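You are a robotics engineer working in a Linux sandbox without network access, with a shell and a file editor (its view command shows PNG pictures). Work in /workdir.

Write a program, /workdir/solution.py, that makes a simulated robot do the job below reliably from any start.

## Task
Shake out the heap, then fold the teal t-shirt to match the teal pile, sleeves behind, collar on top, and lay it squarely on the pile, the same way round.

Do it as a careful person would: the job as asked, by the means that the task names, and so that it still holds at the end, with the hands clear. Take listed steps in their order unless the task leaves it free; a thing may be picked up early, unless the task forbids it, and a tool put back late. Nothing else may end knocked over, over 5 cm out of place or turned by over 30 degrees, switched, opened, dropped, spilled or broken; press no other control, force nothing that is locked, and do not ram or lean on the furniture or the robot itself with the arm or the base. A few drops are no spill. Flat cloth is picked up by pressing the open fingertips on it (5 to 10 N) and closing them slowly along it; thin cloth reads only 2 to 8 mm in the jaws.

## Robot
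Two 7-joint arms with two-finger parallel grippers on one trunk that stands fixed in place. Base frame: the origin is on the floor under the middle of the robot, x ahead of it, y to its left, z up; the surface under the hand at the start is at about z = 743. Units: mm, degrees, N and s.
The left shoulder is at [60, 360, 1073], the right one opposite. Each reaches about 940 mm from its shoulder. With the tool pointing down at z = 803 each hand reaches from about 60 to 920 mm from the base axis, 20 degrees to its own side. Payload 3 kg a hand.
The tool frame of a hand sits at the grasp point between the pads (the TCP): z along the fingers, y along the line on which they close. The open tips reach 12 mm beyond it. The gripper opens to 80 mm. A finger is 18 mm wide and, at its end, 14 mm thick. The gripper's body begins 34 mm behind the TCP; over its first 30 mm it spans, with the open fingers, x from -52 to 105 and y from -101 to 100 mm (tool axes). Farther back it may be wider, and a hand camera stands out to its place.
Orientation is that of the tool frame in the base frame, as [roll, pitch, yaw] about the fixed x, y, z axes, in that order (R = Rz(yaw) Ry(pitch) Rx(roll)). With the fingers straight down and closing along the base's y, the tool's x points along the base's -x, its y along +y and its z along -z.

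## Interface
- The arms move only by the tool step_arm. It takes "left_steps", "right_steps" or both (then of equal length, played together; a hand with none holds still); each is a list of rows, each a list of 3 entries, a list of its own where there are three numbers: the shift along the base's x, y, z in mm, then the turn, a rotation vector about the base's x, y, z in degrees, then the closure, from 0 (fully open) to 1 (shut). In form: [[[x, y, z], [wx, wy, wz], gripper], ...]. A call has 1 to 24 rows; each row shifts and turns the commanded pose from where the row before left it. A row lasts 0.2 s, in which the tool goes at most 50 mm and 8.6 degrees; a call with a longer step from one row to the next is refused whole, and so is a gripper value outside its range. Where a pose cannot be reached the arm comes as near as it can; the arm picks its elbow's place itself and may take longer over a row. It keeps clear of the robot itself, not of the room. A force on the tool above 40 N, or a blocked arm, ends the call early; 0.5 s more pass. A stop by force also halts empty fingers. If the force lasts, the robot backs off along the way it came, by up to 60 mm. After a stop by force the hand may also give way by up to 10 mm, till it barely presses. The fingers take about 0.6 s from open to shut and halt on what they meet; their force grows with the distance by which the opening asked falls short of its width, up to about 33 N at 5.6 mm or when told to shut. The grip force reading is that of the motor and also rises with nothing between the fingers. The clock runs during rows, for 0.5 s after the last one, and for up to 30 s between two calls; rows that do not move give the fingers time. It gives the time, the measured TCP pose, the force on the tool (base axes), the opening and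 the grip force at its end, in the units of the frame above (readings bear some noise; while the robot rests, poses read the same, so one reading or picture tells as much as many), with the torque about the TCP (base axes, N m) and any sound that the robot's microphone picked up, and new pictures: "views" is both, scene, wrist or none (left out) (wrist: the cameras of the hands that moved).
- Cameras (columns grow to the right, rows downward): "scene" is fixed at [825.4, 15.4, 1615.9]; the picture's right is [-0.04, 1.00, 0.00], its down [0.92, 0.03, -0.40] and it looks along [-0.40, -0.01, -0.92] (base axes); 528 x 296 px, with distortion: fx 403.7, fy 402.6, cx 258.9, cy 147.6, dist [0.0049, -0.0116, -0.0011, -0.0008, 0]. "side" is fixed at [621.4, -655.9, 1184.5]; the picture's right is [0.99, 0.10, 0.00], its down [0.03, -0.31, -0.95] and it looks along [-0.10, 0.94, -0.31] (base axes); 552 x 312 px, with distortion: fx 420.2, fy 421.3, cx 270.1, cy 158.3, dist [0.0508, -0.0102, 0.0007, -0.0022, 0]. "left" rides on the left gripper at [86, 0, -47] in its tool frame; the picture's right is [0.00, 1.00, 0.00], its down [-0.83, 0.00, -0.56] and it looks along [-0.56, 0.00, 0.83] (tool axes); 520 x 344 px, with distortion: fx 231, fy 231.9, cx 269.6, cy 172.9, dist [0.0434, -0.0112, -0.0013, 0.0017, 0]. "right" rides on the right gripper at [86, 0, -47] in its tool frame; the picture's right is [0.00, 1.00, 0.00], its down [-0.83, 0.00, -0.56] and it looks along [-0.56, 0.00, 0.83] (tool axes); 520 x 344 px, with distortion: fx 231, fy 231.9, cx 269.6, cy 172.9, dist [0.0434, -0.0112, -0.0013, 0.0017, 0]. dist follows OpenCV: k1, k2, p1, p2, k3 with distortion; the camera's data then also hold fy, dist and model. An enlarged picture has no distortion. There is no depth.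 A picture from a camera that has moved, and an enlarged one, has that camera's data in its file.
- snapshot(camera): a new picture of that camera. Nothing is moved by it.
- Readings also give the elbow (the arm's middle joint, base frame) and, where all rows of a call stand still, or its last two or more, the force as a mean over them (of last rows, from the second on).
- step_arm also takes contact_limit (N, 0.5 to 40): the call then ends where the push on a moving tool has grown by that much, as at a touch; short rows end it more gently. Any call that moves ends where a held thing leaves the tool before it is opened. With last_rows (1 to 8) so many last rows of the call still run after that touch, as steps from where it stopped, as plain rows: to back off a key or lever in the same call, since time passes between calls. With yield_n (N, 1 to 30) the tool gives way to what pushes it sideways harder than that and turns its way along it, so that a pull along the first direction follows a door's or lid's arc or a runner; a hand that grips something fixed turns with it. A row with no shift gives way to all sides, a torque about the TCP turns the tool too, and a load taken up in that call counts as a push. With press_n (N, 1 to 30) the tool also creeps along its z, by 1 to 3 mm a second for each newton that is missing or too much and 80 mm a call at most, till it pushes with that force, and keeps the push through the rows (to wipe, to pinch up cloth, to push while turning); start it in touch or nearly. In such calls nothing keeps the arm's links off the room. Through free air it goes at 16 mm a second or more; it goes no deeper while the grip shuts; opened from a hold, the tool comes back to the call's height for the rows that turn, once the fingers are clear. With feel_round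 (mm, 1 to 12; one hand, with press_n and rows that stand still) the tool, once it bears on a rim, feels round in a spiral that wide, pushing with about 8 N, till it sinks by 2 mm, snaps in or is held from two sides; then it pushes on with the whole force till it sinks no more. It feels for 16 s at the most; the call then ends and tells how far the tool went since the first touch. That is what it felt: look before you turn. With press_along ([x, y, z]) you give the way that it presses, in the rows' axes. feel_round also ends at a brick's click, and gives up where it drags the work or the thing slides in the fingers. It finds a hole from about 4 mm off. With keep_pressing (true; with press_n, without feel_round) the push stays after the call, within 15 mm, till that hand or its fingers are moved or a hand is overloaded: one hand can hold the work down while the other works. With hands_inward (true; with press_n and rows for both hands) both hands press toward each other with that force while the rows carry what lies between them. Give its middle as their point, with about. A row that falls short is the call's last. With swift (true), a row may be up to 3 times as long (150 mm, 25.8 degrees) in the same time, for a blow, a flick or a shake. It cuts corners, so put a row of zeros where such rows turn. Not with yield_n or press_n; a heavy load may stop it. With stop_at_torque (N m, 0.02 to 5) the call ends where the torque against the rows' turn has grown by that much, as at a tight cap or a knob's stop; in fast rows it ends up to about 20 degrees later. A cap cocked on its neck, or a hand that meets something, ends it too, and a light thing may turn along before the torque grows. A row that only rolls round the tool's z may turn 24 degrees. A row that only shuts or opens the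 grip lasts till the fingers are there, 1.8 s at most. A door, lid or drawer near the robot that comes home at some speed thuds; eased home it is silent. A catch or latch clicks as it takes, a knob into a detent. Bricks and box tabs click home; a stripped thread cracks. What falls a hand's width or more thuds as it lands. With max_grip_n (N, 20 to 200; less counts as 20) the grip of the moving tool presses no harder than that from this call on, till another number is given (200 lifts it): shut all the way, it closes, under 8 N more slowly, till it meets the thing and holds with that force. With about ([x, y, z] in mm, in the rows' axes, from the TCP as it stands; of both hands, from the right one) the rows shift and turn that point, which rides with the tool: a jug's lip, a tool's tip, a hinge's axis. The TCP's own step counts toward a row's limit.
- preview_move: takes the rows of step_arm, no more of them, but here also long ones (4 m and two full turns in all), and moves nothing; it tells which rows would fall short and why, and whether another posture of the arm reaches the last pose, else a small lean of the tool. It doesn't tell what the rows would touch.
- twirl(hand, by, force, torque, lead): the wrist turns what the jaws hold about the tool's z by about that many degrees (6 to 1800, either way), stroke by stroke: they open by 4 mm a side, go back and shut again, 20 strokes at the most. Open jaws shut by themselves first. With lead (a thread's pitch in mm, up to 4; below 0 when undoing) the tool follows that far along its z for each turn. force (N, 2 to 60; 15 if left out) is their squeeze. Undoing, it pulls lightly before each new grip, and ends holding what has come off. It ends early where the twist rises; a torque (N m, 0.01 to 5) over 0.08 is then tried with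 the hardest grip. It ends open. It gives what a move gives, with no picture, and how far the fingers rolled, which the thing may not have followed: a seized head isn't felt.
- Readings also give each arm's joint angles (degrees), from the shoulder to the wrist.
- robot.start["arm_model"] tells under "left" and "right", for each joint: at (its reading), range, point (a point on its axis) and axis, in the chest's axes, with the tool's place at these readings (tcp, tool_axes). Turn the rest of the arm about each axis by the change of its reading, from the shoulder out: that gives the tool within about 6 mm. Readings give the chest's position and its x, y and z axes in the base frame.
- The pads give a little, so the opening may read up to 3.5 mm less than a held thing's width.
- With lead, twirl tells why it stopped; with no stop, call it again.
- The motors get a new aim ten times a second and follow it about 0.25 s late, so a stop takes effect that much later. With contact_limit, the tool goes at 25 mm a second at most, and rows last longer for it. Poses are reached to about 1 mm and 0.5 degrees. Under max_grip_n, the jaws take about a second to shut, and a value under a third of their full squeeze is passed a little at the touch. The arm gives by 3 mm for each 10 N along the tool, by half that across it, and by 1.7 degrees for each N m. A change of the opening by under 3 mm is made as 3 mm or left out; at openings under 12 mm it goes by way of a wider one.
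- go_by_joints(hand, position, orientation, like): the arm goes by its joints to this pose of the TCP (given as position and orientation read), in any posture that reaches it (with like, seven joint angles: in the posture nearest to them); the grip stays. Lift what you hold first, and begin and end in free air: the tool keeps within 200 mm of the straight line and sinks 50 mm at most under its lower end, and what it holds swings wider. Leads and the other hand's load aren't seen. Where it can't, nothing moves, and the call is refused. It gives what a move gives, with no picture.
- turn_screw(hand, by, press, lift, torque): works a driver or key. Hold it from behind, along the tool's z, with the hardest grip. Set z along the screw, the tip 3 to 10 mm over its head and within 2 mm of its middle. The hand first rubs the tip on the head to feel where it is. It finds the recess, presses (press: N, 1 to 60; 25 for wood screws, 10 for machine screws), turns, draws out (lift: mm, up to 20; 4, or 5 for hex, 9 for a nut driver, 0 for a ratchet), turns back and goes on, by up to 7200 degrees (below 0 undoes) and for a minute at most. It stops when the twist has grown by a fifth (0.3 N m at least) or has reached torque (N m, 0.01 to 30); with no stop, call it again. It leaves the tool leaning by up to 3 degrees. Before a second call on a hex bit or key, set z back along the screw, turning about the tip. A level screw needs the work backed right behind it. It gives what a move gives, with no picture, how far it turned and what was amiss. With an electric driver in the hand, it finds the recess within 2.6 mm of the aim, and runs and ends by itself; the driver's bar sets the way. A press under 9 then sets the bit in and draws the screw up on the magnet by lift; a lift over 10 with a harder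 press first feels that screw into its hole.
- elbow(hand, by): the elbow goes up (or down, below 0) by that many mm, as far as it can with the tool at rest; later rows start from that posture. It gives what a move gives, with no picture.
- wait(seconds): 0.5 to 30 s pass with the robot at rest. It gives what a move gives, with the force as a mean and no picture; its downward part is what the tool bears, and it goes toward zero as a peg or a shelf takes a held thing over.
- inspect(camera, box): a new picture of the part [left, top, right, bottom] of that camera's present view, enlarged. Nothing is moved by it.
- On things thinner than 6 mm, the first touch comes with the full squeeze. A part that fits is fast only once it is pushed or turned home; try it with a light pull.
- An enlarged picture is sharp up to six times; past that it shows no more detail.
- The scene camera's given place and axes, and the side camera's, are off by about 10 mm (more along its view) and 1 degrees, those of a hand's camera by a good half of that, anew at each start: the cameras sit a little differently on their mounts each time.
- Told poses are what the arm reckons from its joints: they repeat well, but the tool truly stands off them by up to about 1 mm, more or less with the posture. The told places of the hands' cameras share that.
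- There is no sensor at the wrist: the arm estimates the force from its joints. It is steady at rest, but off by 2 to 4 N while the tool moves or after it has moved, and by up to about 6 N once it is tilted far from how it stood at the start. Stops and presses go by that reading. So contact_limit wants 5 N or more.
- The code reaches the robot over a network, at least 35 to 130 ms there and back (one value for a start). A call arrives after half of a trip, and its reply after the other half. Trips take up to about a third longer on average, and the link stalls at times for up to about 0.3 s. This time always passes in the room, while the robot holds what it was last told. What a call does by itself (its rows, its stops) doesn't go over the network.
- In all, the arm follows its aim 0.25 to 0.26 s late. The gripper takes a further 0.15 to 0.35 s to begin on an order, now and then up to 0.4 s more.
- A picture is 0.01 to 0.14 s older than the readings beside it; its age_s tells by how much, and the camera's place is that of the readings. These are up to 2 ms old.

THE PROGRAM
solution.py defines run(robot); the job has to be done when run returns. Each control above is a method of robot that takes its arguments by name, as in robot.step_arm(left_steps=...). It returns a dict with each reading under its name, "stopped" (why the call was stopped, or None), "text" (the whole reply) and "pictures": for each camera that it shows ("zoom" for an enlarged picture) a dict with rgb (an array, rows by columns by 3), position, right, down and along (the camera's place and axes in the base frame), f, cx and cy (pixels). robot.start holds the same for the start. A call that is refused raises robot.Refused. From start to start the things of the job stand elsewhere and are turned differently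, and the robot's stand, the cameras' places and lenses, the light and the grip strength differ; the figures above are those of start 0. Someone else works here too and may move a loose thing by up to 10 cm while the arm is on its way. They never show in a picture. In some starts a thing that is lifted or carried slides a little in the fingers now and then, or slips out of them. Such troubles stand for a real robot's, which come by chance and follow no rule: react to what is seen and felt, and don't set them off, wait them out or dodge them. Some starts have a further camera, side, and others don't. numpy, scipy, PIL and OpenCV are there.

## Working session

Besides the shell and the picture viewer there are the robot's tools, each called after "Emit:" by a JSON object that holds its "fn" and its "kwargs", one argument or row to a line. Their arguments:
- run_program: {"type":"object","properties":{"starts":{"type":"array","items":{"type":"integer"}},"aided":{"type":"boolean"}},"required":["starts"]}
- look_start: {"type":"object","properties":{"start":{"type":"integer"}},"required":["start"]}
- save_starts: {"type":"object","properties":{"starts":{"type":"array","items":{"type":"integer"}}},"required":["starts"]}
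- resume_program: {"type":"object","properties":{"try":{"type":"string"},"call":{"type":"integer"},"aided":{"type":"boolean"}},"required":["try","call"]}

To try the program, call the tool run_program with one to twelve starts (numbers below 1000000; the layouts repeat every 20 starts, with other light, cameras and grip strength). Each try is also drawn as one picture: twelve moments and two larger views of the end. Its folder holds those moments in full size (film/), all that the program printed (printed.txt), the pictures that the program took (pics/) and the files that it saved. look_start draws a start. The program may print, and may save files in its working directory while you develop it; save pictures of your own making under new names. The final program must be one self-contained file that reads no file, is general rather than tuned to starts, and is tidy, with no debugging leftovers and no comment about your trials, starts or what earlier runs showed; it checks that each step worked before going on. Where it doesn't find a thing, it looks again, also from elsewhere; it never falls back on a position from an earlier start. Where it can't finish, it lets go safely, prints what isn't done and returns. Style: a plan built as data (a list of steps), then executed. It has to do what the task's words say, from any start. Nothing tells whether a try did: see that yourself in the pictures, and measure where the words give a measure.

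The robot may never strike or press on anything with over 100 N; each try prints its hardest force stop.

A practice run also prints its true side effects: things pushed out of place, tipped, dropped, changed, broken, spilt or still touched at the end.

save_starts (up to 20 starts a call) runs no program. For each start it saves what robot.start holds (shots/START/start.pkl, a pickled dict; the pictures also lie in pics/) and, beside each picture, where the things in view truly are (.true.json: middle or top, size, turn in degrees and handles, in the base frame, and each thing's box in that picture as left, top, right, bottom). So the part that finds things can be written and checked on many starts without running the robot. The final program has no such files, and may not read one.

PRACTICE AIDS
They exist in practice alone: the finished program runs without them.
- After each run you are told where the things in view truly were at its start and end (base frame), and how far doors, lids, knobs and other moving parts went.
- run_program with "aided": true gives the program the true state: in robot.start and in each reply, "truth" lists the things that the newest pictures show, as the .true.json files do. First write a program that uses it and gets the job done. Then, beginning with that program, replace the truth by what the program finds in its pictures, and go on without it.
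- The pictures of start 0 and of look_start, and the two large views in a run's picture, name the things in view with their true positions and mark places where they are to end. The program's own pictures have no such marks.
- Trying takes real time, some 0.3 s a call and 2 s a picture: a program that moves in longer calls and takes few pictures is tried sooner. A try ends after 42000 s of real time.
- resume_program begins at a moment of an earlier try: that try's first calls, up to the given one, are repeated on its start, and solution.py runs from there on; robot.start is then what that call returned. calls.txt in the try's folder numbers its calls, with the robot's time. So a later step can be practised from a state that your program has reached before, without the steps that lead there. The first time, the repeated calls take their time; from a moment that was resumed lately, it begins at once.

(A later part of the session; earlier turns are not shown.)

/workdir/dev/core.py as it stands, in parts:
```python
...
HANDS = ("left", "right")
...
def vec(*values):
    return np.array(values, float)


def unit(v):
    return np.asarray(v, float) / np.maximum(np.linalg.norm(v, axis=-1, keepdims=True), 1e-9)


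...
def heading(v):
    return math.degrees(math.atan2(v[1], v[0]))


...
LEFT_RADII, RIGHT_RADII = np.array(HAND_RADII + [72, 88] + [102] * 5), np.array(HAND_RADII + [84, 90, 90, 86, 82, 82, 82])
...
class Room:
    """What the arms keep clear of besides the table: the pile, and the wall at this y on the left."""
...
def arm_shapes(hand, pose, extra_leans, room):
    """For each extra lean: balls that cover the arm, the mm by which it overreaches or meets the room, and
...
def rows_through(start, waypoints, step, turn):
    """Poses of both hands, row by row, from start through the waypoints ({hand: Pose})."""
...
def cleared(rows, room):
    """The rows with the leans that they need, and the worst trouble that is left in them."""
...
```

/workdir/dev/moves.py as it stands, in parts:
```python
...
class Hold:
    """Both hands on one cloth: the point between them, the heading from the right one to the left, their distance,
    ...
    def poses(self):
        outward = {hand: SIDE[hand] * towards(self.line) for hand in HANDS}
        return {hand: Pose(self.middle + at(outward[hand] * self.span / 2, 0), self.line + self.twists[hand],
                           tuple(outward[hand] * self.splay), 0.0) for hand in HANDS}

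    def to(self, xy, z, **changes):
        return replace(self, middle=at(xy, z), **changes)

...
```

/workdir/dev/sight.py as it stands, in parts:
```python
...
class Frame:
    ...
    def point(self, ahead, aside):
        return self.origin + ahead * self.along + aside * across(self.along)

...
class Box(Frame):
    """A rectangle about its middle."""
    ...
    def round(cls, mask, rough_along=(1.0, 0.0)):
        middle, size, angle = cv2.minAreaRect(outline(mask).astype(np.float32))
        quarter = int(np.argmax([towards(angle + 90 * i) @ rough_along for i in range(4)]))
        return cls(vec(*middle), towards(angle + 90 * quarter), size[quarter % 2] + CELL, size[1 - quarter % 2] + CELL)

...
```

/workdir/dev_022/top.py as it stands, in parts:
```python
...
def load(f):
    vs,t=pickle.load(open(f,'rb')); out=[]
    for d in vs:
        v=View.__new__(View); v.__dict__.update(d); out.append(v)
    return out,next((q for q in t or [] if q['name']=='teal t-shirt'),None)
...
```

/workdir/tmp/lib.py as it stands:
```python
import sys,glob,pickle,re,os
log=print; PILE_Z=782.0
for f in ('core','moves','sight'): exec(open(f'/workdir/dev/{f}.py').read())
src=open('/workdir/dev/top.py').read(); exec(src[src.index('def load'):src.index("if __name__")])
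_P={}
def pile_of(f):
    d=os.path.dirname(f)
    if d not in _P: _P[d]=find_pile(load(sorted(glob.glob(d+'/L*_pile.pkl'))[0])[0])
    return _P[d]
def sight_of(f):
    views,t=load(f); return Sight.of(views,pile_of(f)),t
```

```bash
cd /workdir; cat > tmp/c3.py <<'E'
import sys; exec(open('/workdir/tmp/lib.py').read())
pile=Box(vec(634,336.3),unit(vec(.9307,-.3657)),217.5,183); room=Room(pile,522.)
for span,splay in((104,24),(104,12),(113,12)):
    H=Hold(vec(0,0,0),heading(pile.along)+90,span,{'left':-180,'right':0},splay); mid=38-span/2
    W=[H.to(pile.point(a,mid),z).poses() for a,z in((92,1055),(92,1010),(-63,834),(-85,814))]
    path,w=cleared(rows_through(W[0],W[1:],40,20),room); print(span,splay,round(w,1))
    for ps in path:
        B=[arm_shapes(h,ps[h],np.zeros((1,2)),Room())[0][0] for h in HANDS]; gp=cdist(*B)-LEFT_RADII[:,None]-RIGHT_RADII
        print('  ',[(ps[h].p.round().tolist(),np.round(ps[h].lean).tolist()) for h in HANDS],round(gp.min()),tuple(map(int,np.unravel_index(gp.argmin(),gp.shape))),round(gp[8:,8:].min()),B[0][14].round())
E
python3 tmp/c3.py | head -22;  python3 -c "
import pickle;m=pickle.load(open('/workdir/shots/1/start.pkl','rb'))['arm_model'];print(m['left']['range'],m['right']['range'])"; grep -h -A1 'lay_on_pile n' runs/023_start3[69]/log.txt runs/022_start14/log.txt | grep ' J '; grep -h -A1 'move_bundle n' runs/022_start14/log.txt | cut -c1-220 | head -12
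```

```text
104 24 0.1
   [([734.0, 338.0, 1032.0], [9.0, 14.0]), ([695.0, 241.0, 1032.0], [-17.0, -30.0])] 58 (1, 4) 125 [ 290.  373. 1304.]
   [([734.0, 338.0, 1010.0], [9.0, 14.0]), ([695.0, 241.0, 1010.0], [-17.0, -30.0])] 58 (1, 4) 124 [ 294.  373. 1301.]
   [([709.0, 347.0, 981.0], [9.0, 14.0]), ([671.0, 251.0, 981.0], [-9.0, -30.0])] 53 (4, 1) 127 [ 281.  375. 1313.]
   [([685.0, 357.0, 951.0], [9.0, 14.0]), ([647.0, 260.0, 951.0], [-9.0, -22.0])] 46 (4, 1) 92 [ 271.  378. 1321.]
   [([661.0, 366.0, 922.0], [9.0, 14.0]), ([623.0, 270.0, 922.0], [-9.0, -22.0])] 46 (4, 1) 89 [ 265.  381. 1327.]
   [([637.0, 376.0, 893.0], [1.0, 14.0]), ([599.0, 279.0, 893.0], [-9.0, -22.0])] 43 (1, 4) 89 [ 247.  382. 1340.]
   [([613.0, 385.0, 863.0], [9.0, 6.0]), ([575.0, 288.0, 863.0], [-1.0, -30.0])] 40 (4, 1) 102 [ 258.  377. 1332.]
   [([589.0, 395.0, 834.0], [9.0, 6.0]), ([551.0, 298.0, 834.0], [-1.0, -30.0])] 40 (4, 1) 99 [ 259.  381. 1331.]
   [([569.0, 403.0, 814.0], [1.0, -2.0]), ([531.0, 306.0, 814.0], [7.0, -30.0])] 27 (4, 1) 90 [ 251.  374. 1338.]
104 12 2.3
   [([734.0, 338.0, 1032.0], [4.0, 11.0]), ([695.0, 241.0, 1032.0], [-20.0, -27.0])] 49 (1, 4) 101 [ 276.  368. 1317.]
   [([734.0, 338.0, 1010.0], [4.0, 11.0]), ([695.0, 241.0, 1010.0], [-20.0, -27.0])] 49 (1, 4) 101 [ 281.  368. 1314.]
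   [([709.0, 347.0, 981.0], [4.0, 11.0]), ([671.0, 251.0, 981.0], [-12.0, -27.0])] 47 (1, 4) 104 [ 269.  370. 1324.]
   [([685.0, 357.0, 951.0], [4.0, 11.0]), ([647.0, 260.0, 951.0], [-4.0, -27.0])] 44 (4, 1) 110 [ 260.  373. 1331.]
   [([661.0, 366.0, 922.0], [4.0, 11.0]), ([623.0, 270.0, 922.0], [-4.0, -27.0])] 44 (4, 1) 107 [ 254.  376. 1335.]
   [([637.0, 376.0, 893.0], [4.0, 11.0]), ([599.0, 279.0, 893.0], [-4.0, -27.0])] 44 (4, 1) 104 [ 252.  379. 1337.]
   [([613.0, 385.0, 863.0], [-4.0, 11.0]), ([575.0, 288.0, 863.0], [4.0, -19.0])] 31 (3, 2) 90 [ 241.  382. 1344.]
   [([589.0, 395.0, 834.0], [4.0, 3.0]), ([551.0, 298.0, 834.0], [4.0, -27.0])] 31 (4, 1) 87 [ 253.  376. 1336.]
   [([569.0, 403.0, 814.0], [4.0, 3.0]), ([531.0, 306.0, 814.0], [4.0, -27.0])] 31 (4, 1) 85 [ 254.  380. 1335.]
113 12 0.0
   [([734.0, 338.0, 1032.0], [4.0, 19.0]), ([692.0, 233.0, 1032.0], [-20.0, -19.0])] 58 (1, 4) 100 [ 278.  378. 1315.]
[[-164.0, 164.0], [-99.0, 99.0], [-164.0, 164.0], [6.0, 174.0], [-164.0, 164.0], [-33.0, 179.0], [-209.0, 119.0]] [[-164.0, 164.0], [-99.0, 99.0], [-164.0, 164.0], [6.0, 174.0], [-164.0, 164.0], [-33.0, 179.0], [-209.0, 119.0]]
      J [[5, 26, 32, 94, 6, 75, -138], [-20, -22, 59, 142, 44, 36, -2]]
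      J [[14, 20, 21, 98, 5, 60, -70], [-24, 1, 46, 122, 12, 50, -63]]
      J [[7, 18, -9, 97, 16, 69, -109], [18, 52, 40, 62, -22, 48, -29]]
      J [[5, 17, -7, 140, 29, 29, -129], [26, 56, 32, 87, -30, 28, -11]]
      J [[125, 30, -67, 123, -48, 41, 97], [23, 12, 0, 114, 16, 67, -162]]
      J [[50, 10, -17, 112, 17, 50, -42], [26, 13, -9, 106, 28, 68, -109]]
      J [[23, 12, -30, 108, 13, 61, -79], [47, 60, -4, 48, 33, 21, -93]]
      J [[21, 18, -20, 139, 47, 40, -106], [49, 54, -4, 76, 37, 46, -92]]
[107  2128s  161.0] lay_on_pile/move_bundle n6 c0.4 swift | l [561, -91, 782.7] F[-1.3, 1.2, -0.7] o5.8/19 E[313, 217, 1222] | r [422, -90, 774.9] F[0.0, 0.6, -0.9] o5.8/22 E[265, -322, 1325] 
      J [[26, 48, 12, 92, 30, 47, -169], [-2, 26, 32, 143, 4, 17, 25]]
--
[108  2199s  163.6] lay_on_pile/move_bundle n6 c0.0 swift | l [564, -47, 998.3] F[-0.3, -0.3, -0.8] o5.8/18 E[217, 261, 1342] | r [423, -45, 997.4] F[-0.2, 0.7, -1.9] o5.8/21 E[27, -268, 1385] 
      J [[30, 20, 6, 104, 20, 55, -157], [-23, -20, 60, 144, 56, 45, -2]]
--
[109  2238s  165.2] lay_on_pile/move_bundle n5 c0.0 swift | l [616, -30, 1057.9] F[-0.6, 0.6, 0.1] o5.4/17 E[214, 245, 1337] | r [565, -161, 1056.9] F[-1.5, 2.1, -0.2] o5.8/20 E[104, -311, 1393] 
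      J [[40, 22, -8, 92, 11, 62, -83], [-32, -7, 52, 129, 14, 47, -58]]
--
[110  2301s  167.7] lay_on_pile/move_bundle n8 c0.3 swift | l [777, 356, 1058.4] F[-1.6, -1.5, 0.3] o5.4/17 E[298, 329, 1295] | r [726, 227, 1057.1] F[-0.4, 0.7, -1.3] o5.8/21 E[329, -211, 1182] 
      J [[14, 33, -19, 75, 11, 73, -116], [19, 59, 41, 55, -35, 37, -17]]
--
```

```bash
cd /workdir; grep -h '^\[1[2-5][0-9] \|^trouble\|^TROUBLE' runs/023_start21/log.txt | sed -n '10,36p' | cut -c1-290; python3 dev/top.py 023 21,34,28,38 'back|op|side1' 2.2 '(300,400)'
```

```text
[122  4287s  187.2] set_down/set_down n6 c0.0 swift | l [716, 228, 1184.9] F[-1.1, 0.0, -0.1] o6.0/20 E[246, 310, 1337] | r [670, 78, 1075.8] F[0.6, -0.5, -0.7] o0.0/1 E[368, -365, 1181] 
[123  4346s  189.4] set_down/let_go n2 c0.0 max_grip_n | l [717, 227, 1219.8] F[-0.2, -0.2, 1.2] o32.1/0 E[255, 309, 1330] | r [670, 78, 1081.8] F[0.5, -0.5, -0.6] o32.1/0 E[367, -363, 1183] 
[124  4359s  191.0] look/views_from n5 c0.0 swift | l [570, 60, 1170.7] F[0.3, 0.4, -0.3] o79.8/0 E[244, 254, 1321] | r [570, -240, 1169.7] F[-0.8, -1.2, 0.7] o79.7/0 E[273, -482, 1288] 
[125  4365s  195.2] views_from/untwist n0 c0.0 hand like | l [570, 59, 1170.1] F[0.0, 1.0, -0.1] o79.8/0 E[245, 253, 1320] | r [570, -241, 1169.6] F[-1.1, -0.7, 1.5] o79.7/0 E[205, -331, 1364] 
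[128  4370s  196.7] look/views_from n2 c0.0 swift | l [700, 59, 1120.1] F[0.1, 0.4, 1.3] o79.8/0 E[290, 235, 1268] | r [699, -240, 1119.8] F[-0.9, -1.0, 0.8] o79.7/0 E[287, -319, 1304] 
[131  4378s  199.1] look/views_from n5 c0.7 swift | l [600, 300, 1060.0] F[0.4, -0.6, 0.2] o79.8/0 E[179, 315, 1374] | r [600, -280, 1060.1] F[-0.6, -0.5, 0.6] o79.7/0 E[164, -330, 1381] 
[134  4383s  200.8] look/views_from n4 c0.0 swift | l [521, 199, 1020.3] F[0.0, 0.5, 1.1] o79.8/0 E[181, 302, 1371] | r [520, -200, 1019.7] F[1.1, 0.2, 0.4] o79.7/0 E[67, -352, 1399] 
trouble 0.0 [([816.0, 269.0], 126), ([664.0, 142.0], -21)] [(-144, [3.0, 2.0]), (69, [-7.0, -19.0])]
[137  4392s  204.4] spread/pinch n7 c1.1 swift | l [817, 269, 959.7] F[-1.0, -1.6, -0.7] o41.9/0 E[353, 325, 1213] | r [664, 143, 960.1] F[1.3, -0.8, 1.1] o41.7/0 E[298, -236, 1260] 
[138  4405s  205.8] pinch/nip n5 c0.0  | l [818, 269, 842.4] F[2.0, 0.3, 3.6] o41.9/1 E[369, 320, 1172] | r [663, 143, 835.4] F[0.1, -0.1, -2.0] o41.7/0 E[320, -207, 1199] stopped in row 5 (left hand): the force on the tool passed its limit at 40 N (the readings are from after the stop); t
[139  4436s  207.4] pinch/nip n5 c0.0 press_n | l [817, 269, 842.2] F[-1.8, 1.8, 7.2] o41.6/0 E[369, 320, 1171] | r [666, 148, 825.4] F[1.5, -0.7, 0.4] o41.7/0 E[323, -203, 1188] 
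[140  4463s  209.0] pinch/nip n5 c0.0 press_n | l [818, 269, 842.2] F[-3.0, 0.7, 6.8] o41.7/0 E[369, 320, 1170] | r [667, 152, 815.3] F[-0.3, -0.7, -0.5] o41.7/0 E[324, -200, 1178] 
[141  4497s  210.7] pinch/nip n5 c0.0 press_n | l [818, 269, 842.2] F[-1.2, 1.8, 6.0] o41.7/0 E[369, 320, 1170] | r [669, 157, 801.4] F[0.0, -0.6, 0.1] o41.7/0 E[327, -195, 1164] 
[142  4523s  212.3] pinch/nip n5 c0.0 press_n | l [818, 269, 842.2] F[-2.0, 2.1, 7.5] o41.4/0 E[369, 320, 1170] | r [670, 161, 791.2] F[-0.2, -0.8, 2.1] o41.7/0 E[328, -191, 1153] 
[143  4551s  213.9] pinch/nip n5 c0.0 press_n | l [818, 269, 842.2] F[-1.8, 2.2, 7.3] o41.4/0 E[369, 320, 1170] | r [671, 162, 790.6] F[0.4, -1.5, 5.6] o41.7/0 E[329, -191, 1151] 
[144  4574s  215.0] pinch/nip n2 c0.0 max_grip_n | l [817, 267, 843.0] F[-3.3, -1.1, 9.1] o11.3/0 E[369, 320, 1172] | r [670, 163, 788.1] F[1.0, 0.7, 0.1] o10.4/0 E[327, -188, 1150] 
[145  4594s  216.1] nip/wait n0 c0.0 seconds | l [818, 268, 842.9] F[-3.3, 0.1, 8.8] o0.0/11 E[369, 320, 1172] | r [670, 163, 787.6] F[0.5, -0.4, 1.1] o3.6/24 E[327, -189, 1150] 
[146  4614s  217.1] nip/wait n0 c0.0 seconds | l [818, 268, 842.9] F[-3.3, 0.0, 8.4] o0.0/11 E[369, 320, 1172] | r [670, 163, 787.6] F[0.6, -0.4, 1.0] o3.6/24 E[327, -189, 1150] 
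[147  4664s  218.3] spread/pinch n2 c0.0  | l [818, 265, 830.1] F[-1.3, -0.9, -1.2] o41.6/0 E[368, 320, 1173] | r [671, 163, 787.0] F[1.4, 0.3, 0.4] o3.6/24 E[327, -189, 1150] stopped in row 2 (left hand): the force on the tool passed its limit at 41 N (the readings are from after the stop
[148  4708s  219.0] pinch/nip n3 c0.0  | l [821, 264, 842.2] F[-0.9, 1.1, 1.0] o41.4/0 E[367, 320, 1178] | r [671, 163, 787.8] F[-0.2, -1.3, -0.2] o3.6/24 E[327, -189, 1150] stopped in row 1 (left hand): the force on the tool passed its limit at 40 N (the readings are from after the stop);
[149  4800s  220.6] pinch/nip n5 c0.0 press_n | l [821, 264, 842.1] F[-1.1, 1.1, 5.6] o41.4/0 E[367, 320, 1178] | r [671, 163, 788.3] F[0.1, -0.7, -0.1] o3.6/24 E[327, -189, 1150] 
[150  4856s  221.6] pinch/nip n2 c0.0 max_grip_n | l [821, 263, 842.3] F[-2.1, -0.8, 6.5] o18.1/0 E[367, 320, 1177] | r [671, 163, 788.6] F[-0.4, -0.8, 0.2] o3.6/24 E[327, -189, 1150] 
[151  4917s  222.7] nip/wait n0 c0.0 seconds | l [821, 264, 842.6] F[0.0, -0.7, 6.8] o0.0/16 E[367, 319, 1177] | r [670, 163, 788.6] F[-0.6, -0.8, 0.2] o3.6/24 E[327, -189, 1150] 
[152  4979s  224.2] spread/pinch n2 c0.0  | l [806, 263, 808.8] F[0.5, -0.4, 0.6] o42.1/0 E[369, 318, 1169] | r [671, 163, 788.5] F[0.5, -0.8, -0.8] o3.6/24 E[327, -189, 1150] 
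[153  5010s  225.3] pinch/nip n2 c0.0  | l [815, 261, 794.4] F[-0.6, 0.0, 4.3] o42.0/0 E[372, 321, 1163] | r [671, 162, 788.6] F[-0.4, -0.6, 0.3] o3.6/24 E[327, -189, 1150] stopped in row 2 (left hand): the force on the tool passed its limit at 53 N (the readings are from after the stop); 
[154  5052s  226.9] pinch/nip n5 c0.0 press_n | l [815, 261, 794.6] F[-2.1, 0.7, 7.2] o42.0/0 E[372, 321, 1162] | r [670, 163, 788.6] F[-0.5, -0.3, 0.4] o3.6/23 E[327, -189, 1150] 
[155  5100s  228.4] pinch/nip n2 c0.0 max_grip_n | l [815, 261, 794.4] F[-1.3, -0.2, 7.1] o3.4/0 E[372, 321, 1163] | r [670, 163, 788.6] F[-0.5, -0.3, 0.2] o3.6/24 E[327, -189, 1150] 
```

View /workdir/v/t.png

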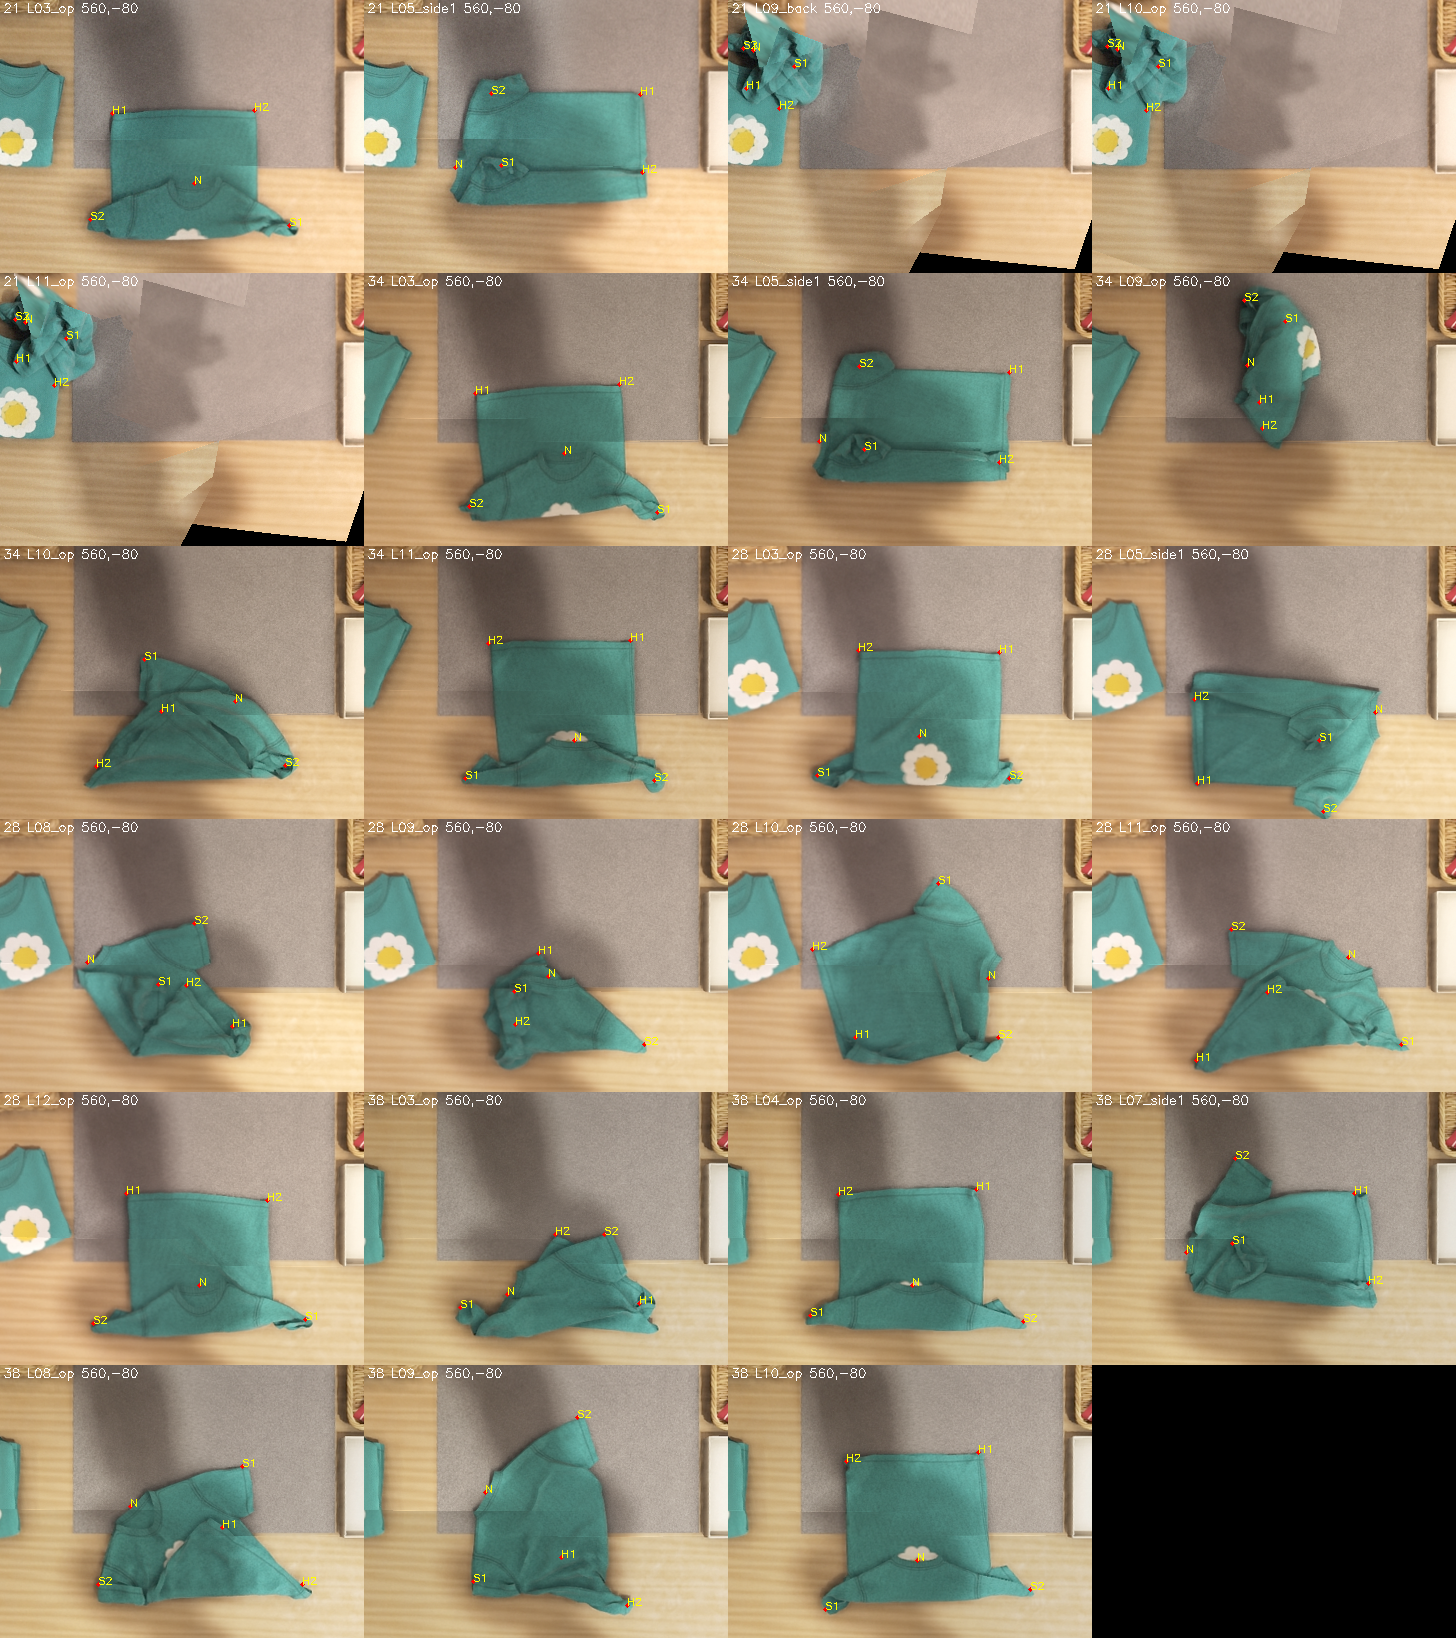

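```bash
cd /workdir; ls runs/023_start26/pics/*side*; ls runs/023_start26/film/ | head -20; cat tmp/z.py | head -30; grep -h 'LOOK.* half\|LOOK.* side2\|LOOK.* end' runs/023_start{26,36,23,20}/log.txt | sed "s/'own_corners.*'lies_open'//" | cut -c1-330
```

```text
runs/023_start26/pics/000_side.json
runs/023_start26/pics/000_side.png
runs/023_start26/pics/117_side.json
runs/023_start26/pics/117_side.png
runs/023_start26/pics/120_side.json
runs/023_start26/pics/120_side.png
runs/023_start26/pics/122_side.json
runs/023_start26/pics/122_side.png
00_0s.png
01_30s.png
02_55s.png
03_80s.png
04_111s.png
05_133s.png
06_146s.png
07_159s.png
08_175s.png
09_186s.png
10_192s.png
11_195s.png
"""z.py run start:calls ... : crops of the scene (and side) camera round the shirt"""
import sys,re,json,cv2,numpy as np,os
ims=[]; cam=os.environ.get('CAM','scene'); R=int(os.environ.get('R',210)); W=int(os.environ.get('W',320))
for a in sys.argv[2:]:
    s,calls=a.split(':'); d=f'/workdir/runs/{sys.argv[1]}_start{s}'; L=open(d+'/log.txt').read()
    for c in map(int,calls.split(',')):
        f=f'{d}/pics/{c:03d}_{cam}'
        if not os.path.exists(f+'.png'): continue
        T=np.array(eval(re.search(r'^\[%d .*?^      T (\[\[.*?\]\])'%c,L,re.M|re.S)[1]),float); p=T.mean(0)
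        j=json.load(open(f+'.json')); q=p-j['position']; z=q@j['along']; u=j['cx']+j['f']*(q@j['right'])/z; v=j['cy']+j['f']*(q@j['down'])/z; k=W/2/(j['f']*R/z)
        im=cv2.warpAffine(cv2.imread(f+'.png'),np.array([[k,0,W/2-k*u],[0,k,W/2-k*v]]),(W,W),flags=cv2.INTER_CUBIC)
        im=(255*(im/255)**0.75).astype(np.uint8); cv2.putText(im,f'{s}:{c}',(3,14),0,0.5,(0,255,255),1); ims.append(im)
cols=min(len(ims),1640//W)
while len(ims)%cols: ims.append(0*ims[0])
cv2.imwrite('/workdir/v/t.png',np.vstack([np.hstack(ims[i:i+cols]) for i in range(0,len(ims),cols)]))
LOOK 6 side2 {'name': 'teal t-shirt', 'centre': [500.0, -71.0, 750.0], 'corners': [[430.0, 129.0, 744.0], [437.0, -301.0, 746.0], [578.0, -296.0, 750.0], [577.0, 120.0, 749.0]], 'top_z': 778.0, : 0.47, 'neck': [499.0, 124.0, 745.0]}
LOOK 7 half {'name': 'teal t-shirt', 'centre': [496.0, 9.0, 756.0], 'corners': [[423.0, 113.0, 745.0], [415.0, -78.0, 762.0], [583.0, -83.0, 751.0], [569.0, 115.0, 765.0]], 'top_z': 784.0, : 0.24, 'neck': [491.0, 112.0, 745.0]}
LOOK 9 end {'name': 'teal t-shirt', 'centre': [595.0, 290.0, 797.0], 'corners': [[496.0, 242.0, 790.0], [687.0, 185.0, 785.0], [722.0, 346.0, 783.0], [527.0, 385.0, 804.0]], 'top_z': 826.0, : 0.25, 'neck': [705.0, 251.0, 783.0]}
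LOOK 6 side2 {'name': 'teal t-shirt', 'centre': [505.0, -73.0, 751.0], 'corners': [[426.0, -297.0, 751.0], [572.0, -300.0, 751.0], [589.0, 112.0, 753.0], [451.0, 143.0, 742.0]], 'top_z': 778.0, : 0.45, 'neck': [504.0, 124.0, 746.0]}
LOOK 7 half {'name': 'teal t-shirt', 'centre': [503.0, 8.0, 757.0], 'corners': [[429.0, 116.0, 750.0], [424.0, -87.0, 761.0], [577.0, -89.0, 762.0], [583.0, 103.0, 750.0]], 'top_z': 787.0, : 0.23, 'neck': [495.0, 112.0, 746.0]}
LOOK 9 end {'name': 'teal t-shirt', 'centre': [577.0, 314.0, 797.0], 'corners': [[477.0, 261.0, 794.0], [665.0, 196.0, 790.0], [703.0, 364.0, 791.0], [505.0, 401.0, 796.0]], 'top_z': 825.0, : 0.25, 'neck': [678.0, 270.0, 788.0]}
LOOK 6 side2 {'name': 'teal t-shirt', 'centre': [496.0, -72.0, 751.0], 'corners': [[436.0, 118.0, 773.0], [411.0, -294.0, 750.0], [576.0, -297.0, 755.0], [577.0, 106.0, 767.0]], 'top_z': 790.0, : 0.47, 'neck': [497.0, 119.0, 745.0]}
LOOK 7 half {'name': 'teal t-shirt', 'centre': [494.0, -2.0, 757.0], 'corners': [[407.0, -87.0, 751.0], [567.0, -102.0, 762.0], [574.0, 103.0, 757.0], [429.0, 114.0, 758.0]], 'top_z': 793.0, : 0.25, 'neck': [492.0, 112.0, 745.0]}
LOOK 9 end {'name': 'teal t-shirt', 'centre': [561.0, 285.0, 799.0], 'corners': [[463.0, 234.0, 800.0], [646.0, 175.0, 782.0], [695.0, 341.0, 785.0], [504.0, 381.0, 816.0]], 'top_z': 832.0, : 0.26, 'neck': [669.0, 246.0, 783.0]}
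LOOK 6 side2 {'name': 'teal t-shirt', 'centre': [501.0, -74.0, 753.0], 'corners': [[428.0, 86.0, 742.0], [428.0, -300.0, 746.0], [567.0, -298.0, 745.0], [581.0, 84.0, 760.0]], 'top_z': 789.0, : 0.44, 'neck': [485.0, 93.0, 744.0]}
LOOK 7 half {'name': 'teal t-shirt', 'centre': [500.0, -22.0, 758.0], 'corners': [[427.0, 86.0, 744.0], [409.0, -112.0, 750.0], [583.0, -119.0, 758.0], [582.0, 74.0, 761.0]], 'top_z': 799.0, : 0.25, 'neck': [485.0, 89.0, 744.0]}
LOOK 9 end {'name': 'teal t-shirt', 'centre': [588.0, 328.0, 798.0], 'corners': [[461.0, 350.0, 798.0], [529.0, 212.0, 804.0], [731.0, 295.0, 803.0], [651.0, 453.0, 797.0]], 'top_z': 828.0, : 0.27, 'neck': [700.0, 362.0, 783.0]}
```

```bash
cd /workdir; python3 - <<'E'
import glob,json,cv2,numpy as np,re
ims=[]
P={20:(617,334),26:(620,288),36:(597,307),23:(591,284),39:(605,318)}
for s in P:
    fs=sorted(glob.glob(f'runs/023_start{s}/pics/*side.png'))[-2:]
    for f,z,R in zip(fs,(940,810),(230,150)):
        j=json.load(open(f[:-3]+'json')); q=np.array([*P[s],z])-j['position']; zz=q@j['along']; u=j['cx']+j['f']*(q@j['right'])/zz; v=j['cy']+j['f']*(q@j['down'])/zz; W=320; k=W/2/(j['f']*R/zz)
        im=cv2.warpAffine(cv2.imread(f),np.array([[k,0,W/2-k*u],[0,k,W/2-k*v]]),(W,W),flags=cv2.INTER_CUBIC); im=(255*(im/255)**0.7).astype(np.uint8); cv2.putText(im,str(s),(3,14),0,0.5,(0,255,255),1); ims.append(im)
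cv2.imwrite('v/t.png',np.vstack([np.hstack(ims[0::2]),np.hstack(ims[1::2])]))
E
```

```text
(no output)
```

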